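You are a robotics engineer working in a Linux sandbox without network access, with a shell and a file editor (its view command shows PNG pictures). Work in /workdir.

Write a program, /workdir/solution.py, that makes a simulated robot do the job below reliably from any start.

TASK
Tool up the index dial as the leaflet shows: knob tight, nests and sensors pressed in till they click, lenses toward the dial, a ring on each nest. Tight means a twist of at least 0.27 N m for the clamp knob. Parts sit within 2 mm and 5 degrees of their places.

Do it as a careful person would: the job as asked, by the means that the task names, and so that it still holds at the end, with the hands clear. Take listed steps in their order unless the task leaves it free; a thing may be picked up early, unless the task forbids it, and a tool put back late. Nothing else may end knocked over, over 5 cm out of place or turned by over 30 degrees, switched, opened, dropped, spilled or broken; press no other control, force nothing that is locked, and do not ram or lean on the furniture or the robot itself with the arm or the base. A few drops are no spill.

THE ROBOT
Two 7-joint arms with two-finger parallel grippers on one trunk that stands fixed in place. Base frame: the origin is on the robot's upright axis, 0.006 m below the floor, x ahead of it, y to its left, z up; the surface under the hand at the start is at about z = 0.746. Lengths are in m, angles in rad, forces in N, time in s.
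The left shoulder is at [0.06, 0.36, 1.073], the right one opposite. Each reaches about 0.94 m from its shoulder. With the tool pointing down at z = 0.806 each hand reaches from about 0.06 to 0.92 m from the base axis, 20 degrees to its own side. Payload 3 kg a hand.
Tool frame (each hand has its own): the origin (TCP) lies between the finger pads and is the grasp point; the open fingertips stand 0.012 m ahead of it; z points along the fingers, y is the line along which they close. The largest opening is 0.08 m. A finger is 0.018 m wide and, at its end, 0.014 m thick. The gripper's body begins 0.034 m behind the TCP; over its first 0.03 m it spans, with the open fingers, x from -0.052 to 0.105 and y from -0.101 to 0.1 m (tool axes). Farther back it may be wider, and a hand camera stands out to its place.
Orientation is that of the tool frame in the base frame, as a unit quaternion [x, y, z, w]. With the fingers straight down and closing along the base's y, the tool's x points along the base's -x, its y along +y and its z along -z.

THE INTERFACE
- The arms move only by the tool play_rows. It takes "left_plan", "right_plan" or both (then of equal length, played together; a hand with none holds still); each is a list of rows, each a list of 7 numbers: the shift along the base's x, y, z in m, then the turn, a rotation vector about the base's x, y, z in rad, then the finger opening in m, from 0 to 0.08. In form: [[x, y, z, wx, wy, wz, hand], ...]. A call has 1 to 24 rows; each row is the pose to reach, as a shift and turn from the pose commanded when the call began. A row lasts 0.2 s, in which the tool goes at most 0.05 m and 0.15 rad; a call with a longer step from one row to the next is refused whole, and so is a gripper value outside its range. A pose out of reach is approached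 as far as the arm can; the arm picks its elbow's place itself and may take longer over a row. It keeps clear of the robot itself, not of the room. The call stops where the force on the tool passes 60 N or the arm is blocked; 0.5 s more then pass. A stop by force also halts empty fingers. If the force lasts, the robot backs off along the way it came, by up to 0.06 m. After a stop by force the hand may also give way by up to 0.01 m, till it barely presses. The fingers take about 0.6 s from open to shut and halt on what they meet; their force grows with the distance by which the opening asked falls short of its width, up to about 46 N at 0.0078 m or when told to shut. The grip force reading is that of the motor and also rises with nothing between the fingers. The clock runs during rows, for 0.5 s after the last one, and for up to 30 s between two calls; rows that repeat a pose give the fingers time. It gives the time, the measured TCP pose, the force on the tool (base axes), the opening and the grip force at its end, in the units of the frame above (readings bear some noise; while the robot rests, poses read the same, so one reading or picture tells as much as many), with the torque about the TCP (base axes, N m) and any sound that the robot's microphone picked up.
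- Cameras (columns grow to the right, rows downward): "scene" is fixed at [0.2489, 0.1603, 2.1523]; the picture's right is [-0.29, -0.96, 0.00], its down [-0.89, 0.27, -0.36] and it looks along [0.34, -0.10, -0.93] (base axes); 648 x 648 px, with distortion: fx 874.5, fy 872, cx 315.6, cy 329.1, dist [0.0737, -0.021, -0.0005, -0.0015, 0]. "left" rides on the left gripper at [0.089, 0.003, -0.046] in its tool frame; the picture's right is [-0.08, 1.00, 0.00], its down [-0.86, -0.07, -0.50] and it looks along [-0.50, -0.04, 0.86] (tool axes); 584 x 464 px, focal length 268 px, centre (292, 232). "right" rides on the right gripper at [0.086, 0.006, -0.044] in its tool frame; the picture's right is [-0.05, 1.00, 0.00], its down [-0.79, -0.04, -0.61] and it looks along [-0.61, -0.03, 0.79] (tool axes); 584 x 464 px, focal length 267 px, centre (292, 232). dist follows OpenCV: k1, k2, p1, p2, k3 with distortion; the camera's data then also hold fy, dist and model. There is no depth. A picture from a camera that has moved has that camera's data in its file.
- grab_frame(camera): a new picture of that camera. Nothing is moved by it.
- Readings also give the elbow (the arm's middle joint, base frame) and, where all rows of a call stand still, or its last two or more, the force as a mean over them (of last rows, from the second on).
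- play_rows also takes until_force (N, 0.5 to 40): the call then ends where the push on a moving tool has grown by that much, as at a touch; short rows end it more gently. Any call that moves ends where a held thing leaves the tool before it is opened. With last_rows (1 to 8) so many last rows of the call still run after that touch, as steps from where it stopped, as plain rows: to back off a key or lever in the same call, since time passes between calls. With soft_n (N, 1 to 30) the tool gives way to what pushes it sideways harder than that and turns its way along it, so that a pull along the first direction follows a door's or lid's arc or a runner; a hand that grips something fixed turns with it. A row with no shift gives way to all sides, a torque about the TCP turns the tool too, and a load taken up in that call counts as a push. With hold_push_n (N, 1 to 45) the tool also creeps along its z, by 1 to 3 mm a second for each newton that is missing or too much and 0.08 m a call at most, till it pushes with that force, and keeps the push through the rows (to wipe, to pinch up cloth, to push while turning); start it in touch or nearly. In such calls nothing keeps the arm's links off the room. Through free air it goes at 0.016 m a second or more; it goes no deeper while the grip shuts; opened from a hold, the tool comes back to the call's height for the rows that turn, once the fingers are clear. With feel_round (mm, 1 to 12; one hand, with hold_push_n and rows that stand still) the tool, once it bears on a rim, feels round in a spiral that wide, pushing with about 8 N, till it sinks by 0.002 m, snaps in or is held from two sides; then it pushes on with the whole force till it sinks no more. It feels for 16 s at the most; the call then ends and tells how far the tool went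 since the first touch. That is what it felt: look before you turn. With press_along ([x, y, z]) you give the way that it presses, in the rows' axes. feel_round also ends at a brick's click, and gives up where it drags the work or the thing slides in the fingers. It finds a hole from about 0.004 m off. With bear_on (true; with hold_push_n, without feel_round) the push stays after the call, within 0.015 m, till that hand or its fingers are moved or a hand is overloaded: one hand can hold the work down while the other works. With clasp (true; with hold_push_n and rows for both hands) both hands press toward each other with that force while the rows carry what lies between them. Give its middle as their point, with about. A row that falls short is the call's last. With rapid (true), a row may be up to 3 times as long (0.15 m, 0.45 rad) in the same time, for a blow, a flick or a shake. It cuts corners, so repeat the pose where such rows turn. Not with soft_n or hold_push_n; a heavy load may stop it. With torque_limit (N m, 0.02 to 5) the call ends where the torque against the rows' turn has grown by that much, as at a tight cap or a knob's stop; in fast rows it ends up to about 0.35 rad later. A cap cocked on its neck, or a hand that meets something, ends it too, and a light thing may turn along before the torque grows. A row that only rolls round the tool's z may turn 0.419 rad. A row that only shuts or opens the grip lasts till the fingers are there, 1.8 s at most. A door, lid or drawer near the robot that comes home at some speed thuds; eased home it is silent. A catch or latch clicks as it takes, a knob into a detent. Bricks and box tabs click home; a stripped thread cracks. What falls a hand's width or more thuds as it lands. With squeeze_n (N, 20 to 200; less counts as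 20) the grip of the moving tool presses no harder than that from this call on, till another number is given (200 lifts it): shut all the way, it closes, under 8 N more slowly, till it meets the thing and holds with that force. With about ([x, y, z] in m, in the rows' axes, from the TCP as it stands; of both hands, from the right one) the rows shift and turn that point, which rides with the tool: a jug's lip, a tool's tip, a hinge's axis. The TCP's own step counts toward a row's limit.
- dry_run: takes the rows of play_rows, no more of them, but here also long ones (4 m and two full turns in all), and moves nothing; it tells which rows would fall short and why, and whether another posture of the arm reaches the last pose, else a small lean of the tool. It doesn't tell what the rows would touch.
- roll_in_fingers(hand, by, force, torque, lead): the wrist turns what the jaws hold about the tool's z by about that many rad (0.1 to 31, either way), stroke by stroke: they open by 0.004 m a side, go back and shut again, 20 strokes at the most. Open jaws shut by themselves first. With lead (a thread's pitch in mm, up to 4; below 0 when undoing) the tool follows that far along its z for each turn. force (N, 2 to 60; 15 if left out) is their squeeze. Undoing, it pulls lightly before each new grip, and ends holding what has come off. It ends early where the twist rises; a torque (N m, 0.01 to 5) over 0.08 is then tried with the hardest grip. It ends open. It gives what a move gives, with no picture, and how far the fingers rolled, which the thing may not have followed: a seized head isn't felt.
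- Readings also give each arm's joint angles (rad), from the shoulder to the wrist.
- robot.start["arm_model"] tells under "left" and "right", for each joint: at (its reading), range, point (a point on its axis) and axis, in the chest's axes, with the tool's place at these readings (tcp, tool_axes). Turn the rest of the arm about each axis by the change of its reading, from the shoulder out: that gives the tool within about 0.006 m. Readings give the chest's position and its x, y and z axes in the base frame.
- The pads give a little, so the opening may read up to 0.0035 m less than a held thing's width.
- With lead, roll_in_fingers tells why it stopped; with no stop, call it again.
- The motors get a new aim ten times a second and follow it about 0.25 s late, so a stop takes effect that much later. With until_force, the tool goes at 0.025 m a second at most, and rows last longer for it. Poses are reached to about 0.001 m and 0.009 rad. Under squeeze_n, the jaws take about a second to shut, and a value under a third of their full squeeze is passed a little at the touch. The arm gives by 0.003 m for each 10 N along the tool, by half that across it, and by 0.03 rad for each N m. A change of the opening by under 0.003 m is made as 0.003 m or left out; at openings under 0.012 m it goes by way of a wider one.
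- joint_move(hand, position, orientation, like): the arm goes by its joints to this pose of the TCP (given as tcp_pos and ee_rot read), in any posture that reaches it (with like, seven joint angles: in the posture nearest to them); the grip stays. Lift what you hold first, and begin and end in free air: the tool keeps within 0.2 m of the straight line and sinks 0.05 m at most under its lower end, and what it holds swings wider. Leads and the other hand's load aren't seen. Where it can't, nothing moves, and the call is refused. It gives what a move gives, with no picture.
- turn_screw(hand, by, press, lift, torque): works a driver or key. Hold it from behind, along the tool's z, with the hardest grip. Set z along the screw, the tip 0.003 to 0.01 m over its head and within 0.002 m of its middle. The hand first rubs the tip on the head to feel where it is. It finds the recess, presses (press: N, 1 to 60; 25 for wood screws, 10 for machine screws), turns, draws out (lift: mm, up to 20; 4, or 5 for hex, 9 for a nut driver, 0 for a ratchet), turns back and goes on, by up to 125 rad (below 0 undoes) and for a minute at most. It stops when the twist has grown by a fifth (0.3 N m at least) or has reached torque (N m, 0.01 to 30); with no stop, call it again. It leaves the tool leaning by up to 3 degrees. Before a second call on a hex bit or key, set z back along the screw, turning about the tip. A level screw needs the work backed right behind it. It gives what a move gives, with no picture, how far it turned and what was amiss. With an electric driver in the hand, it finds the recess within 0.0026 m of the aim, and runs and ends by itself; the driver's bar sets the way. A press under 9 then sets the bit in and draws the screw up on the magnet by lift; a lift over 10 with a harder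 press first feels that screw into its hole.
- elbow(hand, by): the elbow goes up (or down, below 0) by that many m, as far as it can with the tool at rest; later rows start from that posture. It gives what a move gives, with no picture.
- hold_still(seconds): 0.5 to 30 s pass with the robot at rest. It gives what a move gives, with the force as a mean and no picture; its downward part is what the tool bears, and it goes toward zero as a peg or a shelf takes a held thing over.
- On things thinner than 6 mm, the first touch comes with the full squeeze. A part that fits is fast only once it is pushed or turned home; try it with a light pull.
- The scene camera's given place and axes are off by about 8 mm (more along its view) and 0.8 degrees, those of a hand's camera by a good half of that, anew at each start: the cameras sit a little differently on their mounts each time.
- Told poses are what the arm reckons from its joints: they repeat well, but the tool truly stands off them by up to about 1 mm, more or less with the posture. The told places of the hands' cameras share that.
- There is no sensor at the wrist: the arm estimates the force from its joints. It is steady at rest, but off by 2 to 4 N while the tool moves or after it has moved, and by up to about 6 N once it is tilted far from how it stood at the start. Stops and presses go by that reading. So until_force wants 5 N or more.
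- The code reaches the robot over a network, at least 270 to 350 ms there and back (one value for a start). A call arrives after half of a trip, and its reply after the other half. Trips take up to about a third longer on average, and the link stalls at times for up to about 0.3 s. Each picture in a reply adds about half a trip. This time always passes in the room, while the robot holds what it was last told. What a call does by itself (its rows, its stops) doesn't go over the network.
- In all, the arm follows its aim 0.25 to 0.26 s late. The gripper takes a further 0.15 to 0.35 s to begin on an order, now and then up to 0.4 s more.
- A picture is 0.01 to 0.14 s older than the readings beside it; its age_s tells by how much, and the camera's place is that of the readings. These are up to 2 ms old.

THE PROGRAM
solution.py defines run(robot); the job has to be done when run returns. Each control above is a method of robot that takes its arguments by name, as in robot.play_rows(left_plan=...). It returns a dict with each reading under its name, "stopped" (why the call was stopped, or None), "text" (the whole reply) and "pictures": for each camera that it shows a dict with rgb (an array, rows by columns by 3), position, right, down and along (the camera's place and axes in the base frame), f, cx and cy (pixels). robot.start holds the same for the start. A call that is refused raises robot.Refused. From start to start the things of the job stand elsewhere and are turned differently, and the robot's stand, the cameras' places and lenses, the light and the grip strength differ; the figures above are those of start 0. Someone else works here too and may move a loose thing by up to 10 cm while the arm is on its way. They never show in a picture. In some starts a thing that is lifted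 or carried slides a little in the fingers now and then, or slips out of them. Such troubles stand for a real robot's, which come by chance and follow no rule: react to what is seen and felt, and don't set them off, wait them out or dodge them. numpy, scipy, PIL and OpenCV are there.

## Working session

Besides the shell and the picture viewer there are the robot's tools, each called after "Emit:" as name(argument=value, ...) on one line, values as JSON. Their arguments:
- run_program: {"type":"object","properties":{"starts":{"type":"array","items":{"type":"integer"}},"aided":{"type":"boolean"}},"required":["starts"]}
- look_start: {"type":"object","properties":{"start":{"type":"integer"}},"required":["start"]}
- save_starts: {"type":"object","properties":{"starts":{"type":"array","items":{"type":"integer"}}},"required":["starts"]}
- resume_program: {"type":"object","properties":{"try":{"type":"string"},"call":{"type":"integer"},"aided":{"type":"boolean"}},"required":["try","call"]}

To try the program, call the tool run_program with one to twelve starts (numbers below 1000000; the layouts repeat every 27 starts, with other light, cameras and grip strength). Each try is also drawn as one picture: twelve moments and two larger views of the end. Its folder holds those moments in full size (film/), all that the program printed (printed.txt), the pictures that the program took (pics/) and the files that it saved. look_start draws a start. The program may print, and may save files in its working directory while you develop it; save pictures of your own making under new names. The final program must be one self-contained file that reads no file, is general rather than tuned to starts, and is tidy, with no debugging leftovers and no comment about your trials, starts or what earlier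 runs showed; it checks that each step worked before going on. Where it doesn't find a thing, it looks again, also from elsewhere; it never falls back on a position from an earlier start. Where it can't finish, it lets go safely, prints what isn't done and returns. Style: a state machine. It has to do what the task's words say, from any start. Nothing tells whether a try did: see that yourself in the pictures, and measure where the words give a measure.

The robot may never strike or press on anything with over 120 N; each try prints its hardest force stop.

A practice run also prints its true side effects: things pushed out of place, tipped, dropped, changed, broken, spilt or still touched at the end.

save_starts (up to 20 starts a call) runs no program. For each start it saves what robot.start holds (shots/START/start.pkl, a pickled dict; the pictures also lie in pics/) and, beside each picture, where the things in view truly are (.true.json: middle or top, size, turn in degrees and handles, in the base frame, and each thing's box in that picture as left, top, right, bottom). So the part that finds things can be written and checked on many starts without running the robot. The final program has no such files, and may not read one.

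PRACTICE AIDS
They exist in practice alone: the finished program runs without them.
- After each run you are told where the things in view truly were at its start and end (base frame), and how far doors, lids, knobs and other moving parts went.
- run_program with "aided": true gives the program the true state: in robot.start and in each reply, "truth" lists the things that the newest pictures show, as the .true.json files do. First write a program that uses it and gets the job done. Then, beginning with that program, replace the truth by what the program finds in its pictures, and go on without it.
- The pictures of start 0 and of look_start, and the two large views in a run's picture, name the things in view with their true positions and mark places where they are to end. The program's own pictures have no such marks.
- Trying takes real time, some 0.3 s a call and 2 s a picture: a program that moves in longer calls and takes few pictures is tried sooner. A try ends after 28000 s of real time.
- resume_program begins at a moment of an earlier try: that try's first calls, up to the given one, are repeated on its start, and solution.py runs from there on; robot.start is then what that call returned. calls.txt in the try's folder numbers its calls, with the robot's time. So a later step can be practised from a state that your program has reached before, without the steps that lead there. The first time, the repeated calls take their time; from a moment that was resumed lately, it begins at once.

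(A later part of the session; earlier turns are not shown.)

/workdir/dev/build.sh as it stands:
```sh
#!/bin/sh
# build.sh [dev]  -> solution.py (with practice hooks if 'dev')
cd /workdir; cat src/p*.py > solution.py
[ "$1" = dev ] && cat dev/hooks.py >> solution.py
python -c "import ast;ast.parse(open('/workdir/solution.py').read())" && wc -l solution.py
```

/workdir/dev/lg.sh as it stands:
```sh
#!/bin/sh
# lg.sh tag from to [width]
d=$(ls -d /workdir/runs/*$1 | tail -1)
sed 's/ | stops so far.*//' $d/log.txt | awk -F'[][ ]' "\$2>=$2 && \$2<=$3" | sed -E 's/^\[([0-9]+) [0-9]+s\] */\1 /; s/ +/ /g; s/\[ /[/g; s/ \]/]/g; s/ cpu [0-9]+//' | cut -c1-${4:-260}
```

```bash
cd /workdir; dev/lg.sh 025_start1096 160 215 260; echo ======; dev/lg.sh 025_start1092 465 520 260; echo =====; dev/lg.sh 025_start1097 370 420 260
```

```text
176 push_down rel [0.1 0.2 -0.9] lag [0.2 0.3 0.1] F [1.2 0.1 -1.8] gap 12.5 38.8(4,-2,4) 38.6(2,-0,9) 34.0(4,-1,6) 31.5(2,-0,9) 31.5(-1,2,16) 31.5(1,0,21) 31.0(-2,3,25) 31.0(-1,2,30) 31.0(-0,2,34) 31.0(-0,2,39) 31.0(-2,3,41) 31.0(-1,2,41) 31.0(-1,2,41) 31.0(-
178 == press dowel
182 feel_to False rel [0.4 -0.5 49.5] lag [0.4 -0.5 7.5] F [-0.4 3.1 11.] gap 0.0
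182 !! TROUBLE Trouble('the dowel was not felt')
182 == recover dowel
185 == search dowel
190 elbow left [0.5 0.8 0.4 1.2 -0.4 1.3 -0.9] [0.6 0.8 0.1 1.2 -0.2 1.3 -1.]
199 stock 24 z 0.7448
199 == choose
199 == resume dowel
199 == press dowel
201 elbow right [1.2 0.4 -0.6 2.1 -0.2 0.7 1.4] [0.9 0.3 -0.3 2.1 -0.4 0.7 1.5]
203 feel_to True rel [0.4 0.1 50.] lag [0.4 0.1 0.] F [-1.9 0.2 0.8] gap 0.0
======
465 elbow left [-0.5 1.1 0.8 1.4 0.2 1.1 -2.8] [-0.2 0.9 0.4 1.4 0.7 1.2 -3.]
467 refit_load sensor v[99] share 0.52 col 0.91 moved [0.3 -0.3 0.] [0.2 -0.1 -0.] est-true [-1.2 0.8 -9.3] tilt 0.4/177
467 load best off plan [1.2 3.9] est-true [-1.5 0.5 -10.4] tilt 3.4/177
467 base_shift indexer v[99] share 0.60 col 0.00 moved [0.2 0.2 -0.5] [-0. 0. 0.1] 
469 feel_to True rel [-0.3 0.3 -0.4] lag [-0.1 -0.1 -0.] F [-1.5 2.1 0.2] gap 23.1
475 push_down rel [-1.3 0. -0.3] lag [0. -0.2 0.2] F [-0.7 0.8 0.4] gap 23.1 48.4(-3,0,10) 48.4(-5,2,20) 48.4(-0,2,28) 48.4(-4,0,38) 48.4(-0,2,45) 48.6(-1,1,0)
477 == press sensor
479 elbow left [0.4 0.4 -0.6 2.2 -0.4 0.1 -2.1] [0.1 0.4 -0.3 2.2 -0.8 0.2 -1.9]
481 feel_to True rel [1. 0.2 66.7] lag [1.1 0.3 0.] F [-1.1 -0.8 -0.1] gap 0.0
490 push_down rel [-0.6 -0. 66.6] lag [-0.3 0.1 0.1] F [-1.3 0.2 -1.1] gap 0.0 71.3(-2,-0,8) 71.3(-1,-1,17) 71.3(-3,-0,24) 71.3(-3,0,30) 71.3(-2,-2,37) 71.3(-2,-0,42) 71.3(-1,0,47) 71.3(-1,0,47) 71.4(-1,0,-1)
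490 !! TROUBLE Trouble('the sensor did not go home')
490 == recover sensor
493 == search sensor
504 stock 24 z 0.7473
504 == choose
504 sensor at [672.7 461.8 836.9] tilt 180: left put_down w16 c0.4 tcp [-0. -5.2 14.] lean 60,30 open 36 to [781. 78.9 759.3]
504 == pick sensor
506 elbow left [0.4 0.2 -0.4 2.2 -0.5 0.5 1.5] [0.4 0.2 -0.4 2.2 -0.5 0.5 1.5]
509 confirm_part sensor v[104] share 0.62 col 0.99 moved [0.2 0.6 0.1] [-0. 0.1 -0.] est-true [-1.1 -0.6 0.] tilt 179.9/180
511 feel_to False rel [-4.7 4.4 39.8] lag [0.2 0.1 -0.4] F [-1.2 -0.4 -3.5] gap 35.9
512 confirm_part sensor v[105] share 0.66 col 0.89 moved [0.2 -0.3 -0.1] [-0. -0. -0.2] est-true [-0.9 -0.8 -0.1] tilt 180.0/180
513 grip rel [-1.3 0. 54.2] lag [0.2 0.1 -0.2] F [-1.2 -0.5 -3.4] gap 16.0
514 feel_to False rel [-1.4 -0.1 74.9] lag [0.1 0. 0.5] F [-0.8 -1.8 -6.1] gap 16.0
515 == put_down sensor
516 elbow left [-1.1 0.6 0.8 2.1 1.2 0.7 -2.3] [-0.8 0.5 0.4 2.1 1.3 0.8 -2.4]
519 refit_load sensor v[106] share 0.72 col 0.93 moved [-0.3 0.1 -0.2] [-0.1 -0. -0.1] est-true [-0.7 0.2 1.5] tilt 89.9/90
519 load best off plan [0.7 0.1] est-true [-0.7 0.2 1.5] tilt 89.9/90
=====
370 == press sensor
373 feel_to True rel [0.5 0.3 57.5] lag [0.5 0.3 0.] F [-0.5 1.3 -0.2] gap 0.0
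383 push_down rel [-0.3 0.6 57.5] lag [-0.3 0.6 0.1] F [0.2 2.2 0.8] gap 0.0 58.9(0,0,9) 58.9(3,1,16) 58.9(-1,0,24) 58.9(1,-0,30) 58.9(0,1,36) 58.9(1,-0,41) 58.9(0,1,46) 58.9(0,1,46) 58.9(0,1,47) 59.0(0,2,1)
384 == check sensor
385 base_shift indexer v[74] share 0.51 col 0.00 moved [-0.8 -0.6 0.2] [-0. -0. 0.1] 
385 is_seated sensor v[74] share 0.51 col 0.82 moved [0.1 0.1 0.3] [0.1 0.3 0.] est-true [0.4 0.7 -0.] tilt 0.3/0
385 is_seated sensor v[74] share 0.42 col 0.71 moved [-0.2 -0.2 -0.4] [-0. 0.1 0.2] est-true [0.1 0.3 3.3] tilt 0.1/0
385 is_seated sensor v[74] share 0.33 col 0.62 moved [-0.1 -0.1 -0.1] [0. -0.3 0.2] est-true [0.3 0.5 7.6] tilt 0.3/0
390 base_shift indexer v[74, 75, 76] share 0.53 col 0.00 moved [-0.8 -0.6 0.5] [-0. -0. 0.] 
390 is_seated sensor v[74, 75, 76] share 0.51 col 0.79 moved [0.1 0. 0.3] [0. -0. 0.1] est-true [0.3 0.4 0.3] tilt 0.1/0
390 is_seated sensor v[74, 75, 76] share 0.47 col 0.75 moved [0. 0.1 -2.3] [-0.3 0. 0.3] est-true [0.3 0.5 1.7] tilt 0.3/0
390 is_seated sensor v[74, 75, 76] share 0.29 col 0.60 moved [-0. 0. -0.4] [0. -0.3 0.3] est-true [0.2 0.4 7.6] tilt 0.3/0
390 !! TROUBLE Trouble('the sensor does not sit right')
390 == recover sensor
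392 == search sensor
395 elbow right [1. 0.7 -0.8 1.7 0.4 0.9 1.1] [0.4 0.5 -0.1 1.7 -0.1 0.8 1.4]
403 elbow right [-0.1 0.9 0.5 1. -0.4 1.5 -2.8] [-0. 0.9 0.4 1. -0.3 1.5 -2.8]
405 stock 24 z 0.744
405 == choose
405 sensor at [733.6 -226.8 824.3] tilt 0: right insert w24 c0.0 tcp [0. 0. 30.] lean 0,0 open 44 to [734.1 -226. 801.5]
405 == pick sensor
408 confirm_part sensor v[81] share 0.72 col 0.98 moved [0.5 -0.1 -0.] [0. 0. 0.] est-true [1.1 0.1 0.3] tilt 0.0/0
410 feel_to False rel [0.1 -0.3 30.8] lag [0.2 0.6 -0.] F [-1.1 1.8 -1.1] gap 43.9
411 confirm_part sensor v[82] share 0.72 col 0.99 moved [0.6 -0.1 0.1] [0. -0. -0.] est-true [1.7 -0. 0.4] tilt 0.0/0
412 grip rel [0.5 -1. 0.9] lag [0.2 0.6 0.1] F [-0.3 0.3 -0.7] gap 24.1
413 feel_to False rel [-0.2 -1.3 20.6] lag [-0.5 0.3 -0.2] F [0.2 1.8 -1.5] gap 24.1
414 == insert sensor
417 refit_load sensor v[83] share 0.61 col 0.88 moved [0.2 -0.3 -0.1] [0. -0.1 -0.1] est-true [-1.3 0.5 -0.9] tilt 0.2/0
417 load best off plan [0.4 0.4] est-true [-1.3 0.5 -0.9] tilt 0.2/0
417 base_shift indexer v[83] share 0.59 col 0.00 moved [-1. -0.8 0.8] [-0. -0. 0.] 
419 feel_to True rel [-1.3 -0.6 9.1] lag [-0.4 0.1 0.] F [0. 1.4 -2.1] gap 24.1
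```

```bash
cd /workdir; cat src/p6_arm.py
```

```text
# ---------------------------------------------------------------------------
# An arm with its hand and camera
# ---------------------------------------------------------------------------

UPPER_ARM, FOREARM, FOREARM_KINK = 0.3266, 0.3928, 0.211
WRIST_OFFSET, HAND_LENGTH = 0.088, 0.207
WRIST, PALM_MIDDLE = np.array([[0, 0, -HAND_LENGTH, 1], [0, 0, -0.07, 1]])
TWIST_MIDDLE, TWIST_SPAN = -0.785, 2.76
GIVE_ALONG, GIVE_ACROSS = 0.31 * MM, 0.21 * MM  # of the tool, for each N
JOINT_GIVE = 0.00043  # rad for each N m
PAD_GIVE = 1.3 * MM
FULL_SQUEEZE = 8.5 * MM  # how far the opening has to fall short of the gap
TOUCH = 8
TIGHT, PITCH = 0.5, 1.25  # of the knob, in N m and mm


class OutOfReach(Trouble):
    """An arm's joints, the other arm or things in the way keep it from a pose."""


class Arm:
    def __init__(self, robot, name):
        self.robot, self.name = robot, name
        self.side = 1 if name == 'left' else -1
        self.model = {key: np.array(value) for key, value in robot.start['arm_model'][name].items()}
        self.shoulder = self.model['point'][0] + robot.start['chest position']
        self.load, self.load_pose = None, None
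        self.clicked, self.way_out, self.failed = False, None, []
        self.read(robot.start)
        self.aim, self.opening = self.pose, OPEN
        self.camera = Camera(self.pose, robot.start['pictures'][name])
        self.parking = shifted(FINGERS_DOWN, self.shoulder + [0.16, 0.26 * self.side, 0.03])

    def read(self, reply):
        self.pose = pose_of(reply[f'{self.name}_tcp_pos'],
                            Rotation.from_quat(reply[f'{self.name}_ee_rot']).as_rotvec())
        self.gap = reply[f'{self.name}_finger_gap']
        self.force = np.array(reply[f'{self.name}_wrist_force'])
        self.joints = np.array(reply[f'{self.name}_joint angles'])
        self.clicked |= 'snap' in reply['text'] or 'click' in reply['text']
        if self.load:
            self.load.pose = self.pose @ self.load_pose

    def things(self, with_load=False):
        """The hand as obstacles."""
        hand = [Thing(Kind('hand', shape), self.pose) for shape in (BODY, fingers_shape(self.gap))]
        return hand + [self.load] if with_load and self.load else hand

    def posture(self, poses):
        """For tool poses, with the elbow up: the wrist's place, the forearm's direction,
        and the wrist's roll, bend and twist."""
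        across, closing, along, places = poses[:, :3].transpose(2, 0, 1)
        flange = places - along * HAND_LENGTH - self.shoulder
        forearm = unit(flange * [1, 1, 0])
        for _ in range(3):
            offset = unit(forearm - along * dot(forearm, along)[:, None])
            wrist = flange - offset * WRIST_OFFSET
            stretch, line = norm(wrist, axis=1), unit(wrist)
            dip = FOREARM_KINK + np.arccos(np.clip(
                (stretch ** 2 + FOREARM ** 2 - UPPER_ARM ** 2) / (2 * stretch * FOREARM), -1, 1))
            sideways = unit(np.cross(Z, line))
            forearm = line * np.cos(dip)[:, None] + np.cross(sideways, line) * np.sin(dip)[:, None]
        roll = np.arctan2(dot(along, sideways), dot(along, np.cross(sideways, forearm)))
        twist = -self.side * np.arctan2(dot(offset, closing), -dot(offset, across))
        bend = np.arccos(np.clip(dot(forearm, along), -1, 1))
        return wrist, forearm, roll, bend, TWIST_MIDDLE + wrap(twist - TWIST_MIDDLE)

    def forearm_at(self, tool):
        (wrist,), (forearm,), *_ = self.posture(tool[None])
        bulge = unit(np.cross(tool[:3, 2], forearm)) * self.side
        return frame_of(self.shoulder + wrist, forearm, bulge)

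    def reserves(self, poses):
        """What is left to each of the arm's limits at tool poses; 1 is a fair margin."""
        poses = np.reshape(poses, (-1, 4, 4))
        wrist, _, roll, bend, twist = self.posture(poses)
        stretch, on_the_way_up = norm([wrist, np.maximum(wrist, [-1, -1, 0])], axis=2)
        to_other = np.min([norm((poses @ point)[:, :2] - self.shoulder[:2] * [1, -1], axis=1)
                           for point in (WRIST, PALM_MIDDLE)], axis=0)
        return np.array([(UPPER_ARM + FOREARM - stretch) / 0.008, (on_the_way_up - 0.22) / 0.02,
                         (1.9 - abs(roll)) / 0.15, (bend - 0.2) / 0.08, (2.8 - bend) / 0.15,
                         (TWIST_SPAN - abs(twist - TWIST_MIDDLE)) / 0.2, (to_other - 0.3) / 0.02])

    def distrust(self, poses):
        """The cost of tool poses for being like those that have failed."""
        return sum(1.5 * ramp(norm(poses[..., :3, :3] - pose[:3, :3], axis=(-2, -1))
                              + 12 * norm(poses[..., :2, 3] - pose[:2, 3], axis=-1), 1.2, 0.3)
                   for pose in self.failed)

    def strain(self, poses, spare=0.45):
        """How awkward tool poses are for the arm; infinite where too little is to spare."""
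        reserves = self.reserves(poses)
        costs = (0.6 / np.maximum(reserves, 0.5)).sum(0) + self.distrust(np.array(poses))
        return np.where(reserves.min(0) > spare, costs, np.inf)

    def give(self, force):
        """The shift and the turn by which the tool gives way to a force."""
        frame, lines, along = np.eye(4), [], self.pose[:3, 2]
        angles = self.joints - self.model['at']
        for point, axis, angle in zip(self.model['point'], self.model['axis'], angles):
            lines.append((carry(frame, point), frame[:3, :3] @ axis))
            frame = frame @ pose_of(point, axis * angle) @ pose_of(-point)
        points, axes = np.transpose(lines, (1, 0, 2))
        levers = np.cross(axes, carry(frame, self.model['tcp']) - points)
        bends = JOINT_GIVE * levers @ force
        own = GIVE_ACROSS * force + (GIVE_ALONG - GIVE_ACROSS) * (along @ force) * along
        return own + bends @ levers, bends @ axes

    def path(self, *corners, pace=0.04):
        """Poses from the aim on by way of the corners, turning the way the wrist can."""
        poses = np.array([self.aim, *corners])
        states = []
        for pose, twist in zip(poses, self.posture(poses)[-1]):
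            lean = swing(-Z, pose[:3, 2])
            yaw = bearing(-(pose_of(turn=-lean) @ pose)[:3, 0])
            rough_yaw = bearing(pose[:3, 3] - self.shoulder) + self.side * twist
            states.append(np.r_[pose[:3, 3], lean, rough_yaw + wrap(yaw - rough_yaw)])
        steps = []
        for first, last in zip(states, states[1:]):
            change = last - first
            count = max(norm(change[:3]) / pace, (norm(change[3:6]) + abs(change[6])) / 0.14)
            if count > 1e-3:
                steps += steps[-1:] + list(np.linspace(first, last, int(count) + 2)[1:])
        return [pose_of(step[:3], step[3:6]) @ turn_by(Z, step[6]) @ FINGERS_DOWN for step in steps]

    def play_rows(self, rows, **options):
        reply = self.robot.play_rows(**{f'{self.name}_plan': np.array(rows).tolist()}, **options)
        self.read(reply)
        return reply

    def play(self, poses, may_touch=False, **options):
        """Goes through the poses. Tells whether a touch ended the move."""
        for first in range(0, len(poses), 20):
            batch = poses[first:first + 20]
            rows = [np.r_[(pose - self.aim)[:3, 3], turn_between(self.aim, pose), self.opening]
                    for pose in batch]
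            reply = self.play_rows(rows, **options)
            start, self.aim, stop = self.aim, batch[-1], reply['stopped'] or ''
            if 'as was asked' in stop:
                way = unit((self.aim - start)[:3, 3])
                self.aim = shifted(self.aim, way * (way @ (self.pose - self.aim)[:3, 3]))
            elif stop or 'out of reach' in reply['text']:
                self.aim = self.pose
            self.check_load()
            if may_touch and ('as was asked' in stop or 'passed its limit' in stop):
                return True
            if stop:
                raise Trouble(f'the {self.name} arm was {stop}')
            if norm((self.aim - batch[-1]) * [1, 1, 1, 8]) > 0.04:
                raise OutOfReach(f'a pose is out of the reach of the {self.name} arm')
        return False

    def holds_something(self):
        return self.gap > self.opening + 2 * MM

    def check_load(self):
        if self.load and not self.holds_something():
            raise Trouble(f'the {self.load.kind.name} left the {self.name} hand')

    def tool_for(self, pose, lift=0):
        """The tool pose that puts the load so many mm above a pose."""
        return shifted(pose, Z * lift * MM) @ inv(self.load_pose)

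    def go(self, *corners):
        """Moves through free air. Where the arm can't go on, it goes back a little."""
        poses = [self.aim, *self.path(*corners, pace=0.025 if self.load else 0.04)]
        try:
            self.play(poses[1:])
        except OutOfReach:
            reached = norm(np.array(poses) - self.pose, axis=(1, 2)).argmin()
            self.play(self.path(*poses[reached::-1][:4]))
            raise
        self.follow_drift()

    def follow_drift(self):
        """Keeps the aim in step with the readings while nothing bears on the tool."""
        drift = (self.pose - self.aim)[:3, 3]
        share = 1 if norm(drift) > 2 * MM else 0.2
        self.aim = moved(self.aim, drift * share, turn_between(self.aim, self.pose) * share)

    def raise_elbow(self):
        """Brings the elbow back up where it has swung out to a side."""
        if abs(self.joints[2]) > 0.35:
            self.read(self.robot.elbow(hand=self.name, by=0.2))
            self.follow_drift()
            self.check_load()

    def feel_to(self, goal, force=TOUCH, pace=3 * MM):
        """Moves slowly in a straight line. Tells whether it touched something on the way."""
        return self.play(self.path(goal, pace=pace), may_touch=True, until_force=force)

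    def feel_in(self, access):
        """Goes in to an access's pose, once more after a touch. Tells whether it got there."""
        for force in (TOUCH, TOUCH + 4):
            if not self.feel_to(access.pose, force):
                return True
            if norm((self.pose - access.pose)[:3, 3]) < 2.5 * MM:
                self.play([shifted(self.aim, access.side * 0.7 * MM)])
                return True
        return False

    def feel_round(self):
        """Feels in a spiral for the hole or peg on whose rim the load bears."""
        self.play_rows([[0] * 6 + [self.opening]] * 10,
                       hold_push_n=12, feel_round=3.5, press_along=[0, 0, -1])
        self.aim = self.pose
        self.check_load()

    def push_down(self, force, rest, done):
        """Pushes straight down, ever harder, till a force or a condition is met; then eases off."""
        slack = self.aim
        for _ in range(30):
            load = self.force - rest
            sideways = np.clip(load - np.clip(load, -1.5, 1.5), -5, 5) * [1, 1, 0] * GIVE_ALONG
            slack = shifted(slack, sideways + Z * (self.pose - slack)[2, 3])
            if load[2] > force - 2.5 or done():
                break
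            push = -Z * min(force + 1, max(load[2], 0) + 9)
            self.play(self.path(moved(slack, *self.give(push)), pace=1.2 * MM), may_touch=True)
        self.play(self.path(slack), may_touch=True)

    def screw_on(self):
        """Turns the load on for a while, and lets go. Tells whether it has come tight."""
        reply = self.robot.roll_in_fingers(hand=self.name, by=31, force=20,
                                           torque=TIGHT, lead=PITCH)
        self.load = None
        self.read(reply)
        self.aim, self.opening = self.pose, min(self.gap, OPEN)
        return 'rose to the torque' in (reply['stopped'] or '')

    def set_opening(self, opening):
        if abs(opening - self.opening) > 1e-4:
            self.opening = opening
            self.play([self.aim])

    def grip(self, part, width):
        """Grips hard, but so that the jaws can't snap onto a wide part if it slips."""
        self.set_opening(0)
        if not 0.7 * width - 2 * MM < self.gap + PAD_GIVE < width + 6 * MM:
            raise Trouble(f'the {self.name} hand did not get hold of the {part.kind.name}')
        if self.gap > 0.03:
            self.opening = self.gap - FULL_SQUEEZE
        self.load, self.load_pose = part, inv(self.pose) @ part.pose

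    def let_go(self, opening):
        self.load = None
        self.set_opening(min(opening, OPEN))

    def leave(self):
        """Goes back out of a close place."""
        way_out, self.way_out = self.way_out, None
        if way_out is not None:
            self.go(put_at(self.aim, way_out))

    def rest(self):
        self.read(self.robot.hold_still(seconds=1))

    def look(self):
        picture = self.robot.grab_frame(camera=self.name)['pictures'][self.name]
        return View(self.camera, picture, self.gap)
```

```bash
cd /workdir; ls runs/025_start1096; sed -n 170,190p runs/025_start1096/calls.txt | cut -c1-400; sed -n 80,112p runs/025_start1096/log.txt | cut -c1-700; echo; dev/lg.sh 025_start1097 340 370 300;  dev/lg.sh 025_start1097 419 440 300
```

```text
calls.txt
dump.pkl
film
film.png
log.txt
pics
printed.txt
solution.py
170 386.6 s play_rows
171 387.6 s play_rows
172 388.6 s play_rows
173 389.6 s play_rows
174 390.6 s play_rows
175 391.6 s play_rows
176 392.7 s play_rows
177 393.9 s play_rows
178 395.1 s play_rows
179 396.8 s play_rows
180 398.0 s play_rows
181 402.8 s play_rows
182 403.8 s play_rows
183 405.6 s hold_still
184 406.8 s play_rows
185 408.6 s hold_still
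186 410.2 s play_rows
187 411.8 s play_rows
188 414.9 s play_rows
189 415.2 s grab_frame
190 416.8 s elbow
[148 349s]    confirm_part dowel v[34] share 0.63 col 0.95 moved [ 0.2  0.  -0.1] [-0.  0. -0.] est-true [-0.1 -0.2  0.5] tilt 0.0/0
[150 356s]    feel_to False  lag [-0.  -0.5  0.1] F [-0.4  0.8  0.6] gap 33.5
[151 356s]    confirm_part dowel v[35] share 0.56 col 0.97 moved [ 0.2 -0.4  0.1] [ 0.  0. -0.] est-true [ 0.1 -0.5  0.6] tilt 0.0/0
[152 357s]    grip   lag [-0.  -0.4  0.2] F [-0.3  1.   0.7] gap 12.5
[153 359s]    feel_to False  lag [ 0.4 -0.4  0.4] F [-0.4  1.5 -0.2] gap 12.5
[154 360s] == insert dowel cpu 90
[157 366s]    refit_load dowel v[36] share 0.44 col 0.97 moved [-0.2  0.2 -0. ] [0. 0. 0.] est-true [0.8 0.2 0.5] tilt 0.1/0
[157 366s]    load best off plan [0.4 0. ] est-true [0.8 0.2 0.5] tilt 0.1/0
[157 366s]    base_shift dial plate v[36] share 0.65 col 0.94 moved [-0.4  0.2 -0.3] [-0. -0.  0.] est-true [-0.5  0.5  0.5] tilt 0.0/0
[159 370s]    feel_to True rel [0.2 0.1 8.5] lag [ 0.7 -0.1 -0. ] F [ 2.   1.4 -3.8] gap 12.5
[176 393s]    push_down  rel [ 0.1  0.2 -0.9] lag [0.2 0.3 0.1] F [ 1.2  0.1 -1.8] gap 12.5 38.8(4,-2,4) 38.6(2,-0,9) 34.0(4,-1,6) 31.5(2,-0,9) 31.5(-1,2,16) 31.5(1,0,21) 31.0(-2,3,25) 31.0(-1,2,30) 31.0(-0,2,34) 31.0(-0,2,39) 31.0(-2,3,41) 31.0(-1,2,41) 31.0(-1,2,41) 31.0(-1,2,41) 30.9(1,0,42) 30.9(1,0,42) 31.0(1,0,-2)
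[178 395s] == press dowel cpu 90
[182 404s]    feel_to False rel [ 0.4 -0.5 49.5] lag [ 0.4 -0.5  7.5] F [-0.4  3.1 11. ] gap 0.0
[182 404s] !! TROUBLE Trouble('the dowel was not felt')
[182 404s] == recover dowel cpu 90
[185 409s] == search dowel cpu 90
[190 417s]    elbow left [ 0.5  0.8  0.4  1.2 -0.4  1.3 -0.9] [ 0.6  0.8  0.1  1.2 -0.2  1.3 -1. ]
[199 440s]    stock 24 z 0.7448
[199 440s] == choose  cpu 92
[199 440s] == resume dowel cpu 92
[199 440s] == press dowel cpu 92
[201 445s]    elbow right [ 1.2  0.4 -0.6  2.1 -0.2  0.7  1.4] [ 0.9  0.3 -0.3  2.1 -0.4  0.7  1.5]
[203 453s]    feel_to True rel [ 0.4  0.1 50. ] lag [0.4 0.1 0. ] F [-1.9  0.2  0.8] gap 0.0
[218 472s]    push_down  rel [-0.9 -0.8 50.1] lag [-0.7 -0.   0.3] F [-2.7  1.5  1.4] gap 0.0 48.6(-0,0,9) 48.6(-2,0,16) 48.6(-3,-0,23) 48.6(-2,0,29) 48.6(-3,1,35) 48.6(-1,0,41) 48.6(-3,0,46) 48.6(-4,-0,49) 48.6(-4,-0,48) 48.6(-4,-0,48) 48.6(-2,-1,48) 48.6(-2,-1,48) 48.6(-1,2,48) 48.6(-1,2,48) 48.9(-3,2,1)
[219 473s] == check dowel cpu 92
[220 473s]    base_shift dial plate v[41] share 0.63 col 0.97 moved [-0.4 -0.1 -0.2] [-0.  -0.   0.1] est-true [-0.5  0.2  0.6] tilt 0.0/0
[220 473s]    is_seated dowel v[41] share 0.64 col 0.98 moved [ 0.1 -0.1  0. ] [ 0.3  0.1 -0. ] est-true [-0.3  0.1  0.6] tilt 0.3/0
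[220 473s]    is_seated dowel v[41] share 0.29 col 0.89 moved [ 0.  -0.1 -0.1] [-0.1 -0.1 -0. ] est-true [-0.5  0.1  4.5] tilt 0.1/0
[220 473s]    is_seated dowel v[41] share 0.19 col 0.77 moved [ 0.1 -0.1 -0. ] [ 0.1  0.  -0. ] est-true [-0.4  0.1  8.6] tilt 0.1/0
[220 473s] == choose  cpu 92
[220 473s]    washer at [621.1  51.4 749.1] tilt 0: left insert w34 c1.0 tcp [ 0.  0. 16.] lean 0,0 open 45 to [ 669.9 -105.7  834.8]
[220 473s] == pick washer cpu 94
[223 483s]    elbow left [ 0.2 -1.4 -0.8  2.6 -0.8  1.8 -0.1] [-0.7 -0.8 -0.2  2.7 -0.2  1.3 -0.8]

340 refit_load sensor v[67, 68] share 0.21 col 0.62 moved [0.2 0.1 -0.1] [0. 0.1 0.1] est-true [0.4 9.7 14.1] tilt 52.5/52
340 load best off plan [15.8 1.5] est-true [-0.4 2.1 0.3] tilt 51.2/52
340 == choose sensor
340 sensor at [709.6 128.1 830.3] tilt 51: left hand_over w16 c0.0 tcp [0.4 21.4 19.1] lean -,52 open 0 to [710.1 152.3 830.4]
340 == hand_over sensor
343 elbow left [-0.2 0.8 0.5 1.7 0.9 0.8 1.] [-0.1 0.8 0.3 1.7 1. 0.9 0.9]
348 refit_load sensor v[69, 70] share 0.60 col 0.90 moved [1.2 -0.1 0.8] [-0.2 0.1 0.2] est-true [0.1 1.9 0.] tilt 51.7/53
348 load best off plan [1.4 0.3] est-true [0.1 1.9 0.] tilt 51.7/53
350 feel_to False lag [0.9 -0.7 0.4] F [-0.3 -0.8 -1.6] gap 32.1
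351 grip lag [0.5 -0.4 0.1] F [0.9 -1.2 -0.4] gap 15.0
355 refit_load sensor v[71, 72] share 0.66 col 0.87 moved [-0.1 0.3 -0.6] [-0.1 -0. 0.2] est-true [0. 1.1 0.4] tilt 51.6/53
355 load best off plan [1.1 0.2] est-true [0. 1.1 0.4] tilt 51.6/53
355 == choose sensor
355 sensor at [710. 135.1 843.4] tilt 52: right insert w16 c0.0 tcp [0.6 0.1 49.] lean -,0 open 0 to [734.1 -226. 801.5]
355 == insert sensor
359 refit_load sensor v[73] share 0.64 col 0.88 moved [0.3 0.2 0.3] [-0.2 -0. 0.1] est-true [-0.5 1.4 -1.4] tilt 0.2/1
359 load best off plan [0.5 0.3] est-true [-0.5 1.4 -1.4] tilt 0.2/1
359 base_shift indexer v[73] share 0.53 col 0.00 moved [-0.8 -0.8 0.1] [-0. -0. -0.] 
361 feel_to True rel [-0.9 -0.2 1.1] lag [0.1 0.9 -0.] F [0.7 0.5 -0.2] gap 15.0
368 push_down rel [-1.2 0.7 -0.6] lag [0. 0.6 0.1] F [0.6 0.5 -0.2] gap 15.0 50.2(2,4,8) 50.1(-1,2,17) 50.0(2,3,24) 49.6(0,2,32) 49.6(-2,1,40) 49.5(1,2,42) 49.6(1,0,-0)
370 == press sensor
419 feel_to True rel [-1.3 -0.6 9.1] lag [-0.4 0.1 0.] F [0. 1.4 -2.1] gap 24.1
421 push_down rel [-1.7 -0.5 4.5] lag [-0.7 0.2 -0.1] F [-2.6 1.7 0.8] gap 24.1 36.2(1,1,0) 36.1(-3,2,1)
423 >> play_rows heard: snap
424 push_down rel [-1.9 -0.3 0.9] lag [-0.7 0.4 0.] F [-1.8 2.5 0.1] gap 24.1 33.8(0,2,6) 32.5(0,2,13) 32.5(-2,2,0)
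426 == check sensor
427 base_shift indexer v[84] share 0.52 col 0.00 moved [-1.1 -0.6 0.9] [-0. -0. -0.] 
427 is_seated sensor v[84] share 0.64 col 0.99 moved [-0.1 0.1 0.1] [-0.1 0. 0.1] est-true [-0.2 0.5 0.5] tilt 0.1/0
427 is_seated sensor v[84] share 0.39 col 0.93 moved [0.4 0.1 -0.8] [0.2 0.7 0.1] est-true [0.3 0.4 3.6] tilt 0.8/0
427 is_seated sensor v[84] share 0.23 col 0.76 moved [0.1 0.1 0.] [0.3 -0.1 0.1] est-true [-0. 0.5 8.4] tilt 0.3/0
427 == choose
427 nest at [500.3 29.9 761.3] tilt 0: right insert w38 c0.4 tcp [0. 0. 23.] lean 0,0 open 58 to [687.8 -146.2 808.]
427 == pick nest
429 elbow right [-0.2 0.7 0.4 1.6 -0.3 0.9 -2.6] [-0. 0.7 0.3 1.6 -0.2 0.9 -2.7]
431 confirm_part nest v[85] share 0.59 col 0.98 moved [-0.7 -0.9 0.2] [0. -0. 0.] est-true [0.5 0. -0.5] tilt 0.0/0
433 feel_to False lag [0.1 -0.2 0.3] F [0.9 1.1 -0.9] gap 58.0
434 confirm_part nest v[86] share 0.52 col 0.90 moved [0.1 0.1 0.4] [-0. -0.1 -0.] est-true [0.6 0.1 -0.1] tilt 0.1/0
435 grip lag [-0.1 -0.5 0.2] F [0.8 0.7 -0.6] gap 36.4
436 feel_to False lag [-0.4 -0. -0.5] F [-0.1 0. -1.6] gap 36.3
437 == insert nest
439 refit_load nest v[87] share 0.46 col 0.98 moved [-0.6 -0.3 0.] [-0. 0. 0.] est-true [0.1 -0.7 0.8] tilt 0.2/0
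439 load best off plan [0.4 0.3] est-true [0.1 -0.7 0.8] tilt 0.2/0
439 base_shift dial plate v[87] share 0.48 col 0.68 moved [-1.1 -0.4 0.6] [-0. -0. -0.4] est-true [0.4 0.5 0.6] tilt 0.0/0
```

```bash
cd /workdir; for d in runs/025_start*; do echo $d $(grep -c "heard: .*snap" $d/log.txt); done; grep -n -E "heard|== insert|== press" runs/025_start1096/log.txt | cut -c1-120; dev/build.sh; cp solution.py data/sol_026.py; tail -5 solution.py; grep -n -i -E "hook|truth|open\(|pickle" solution.py
```

```text
runs/025_start1089 8
runs/025_start1090 8
runs/025_start1091 8
runs/025_start1092 8
runs/025_start1093 8
runs/025_start1094 8
runs/025_start1095 8
runs/025_start1096 8
runs/025_start1097 8
38:[82 221s] == insert dial plate cpu 85
61:[112 286s] == insert dowel cpu 88
68:[130 314s] == press dowel cpu 89
85:[154 360s] == insert dowel cpu 90
91:[178 395s] == press dowel cpu 90
100:[199 440s] == press dowel cpu 92
118:[231 499s] == insert washer cpu 94
139:[252 533s] == insert knob cpu 94
184:[288 776s] == insert sensor cpu 100
190:[298 798s]    >> play_rows heard: snap
225:[340 883s] == insert sensor cpu 105
235:[354 918s] == insert sensor cpu 106
239:[362 933s]    >> play_rows heard: snap
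255:[379 974s] == insert nest cpu 115
261:[391 995s]    >> play_rows heard: snap
276:[404 1028s] == insert nest cpu 127
281:[414 1048s]    >> play_rows heard: snap
296:[427 1077s] == insert nest cpu 136
302:[438 1096s]    >> play_rows heard: snap
317:[451 1127s] == insert nest cpu 145
322:[460 1143s]    >> play_rows heard: snap
338:[474 1173s] == insert nest cpu 154
343:[483 1190s]    >> play_rows heard: snap
358:[496 1217s] == insert nest cpu 160
363:[505 1234s]    >> play_rows heard: snap
378:[518 1255s] == insert ring cpu 163
397:[537 1288s] == insert ring cpu 163
417:[559 1325s] == insert ring cpu 164
437:[581 1362s] == insert ring cpu 166
456:[601 1394s] == insert ring cpu 167
475:[620 1424s] == insert ring cpu 168
2374 solution.py
              if left else 'The index dial is tooled up.')


def run(robot):
    Job(robot).run()
```

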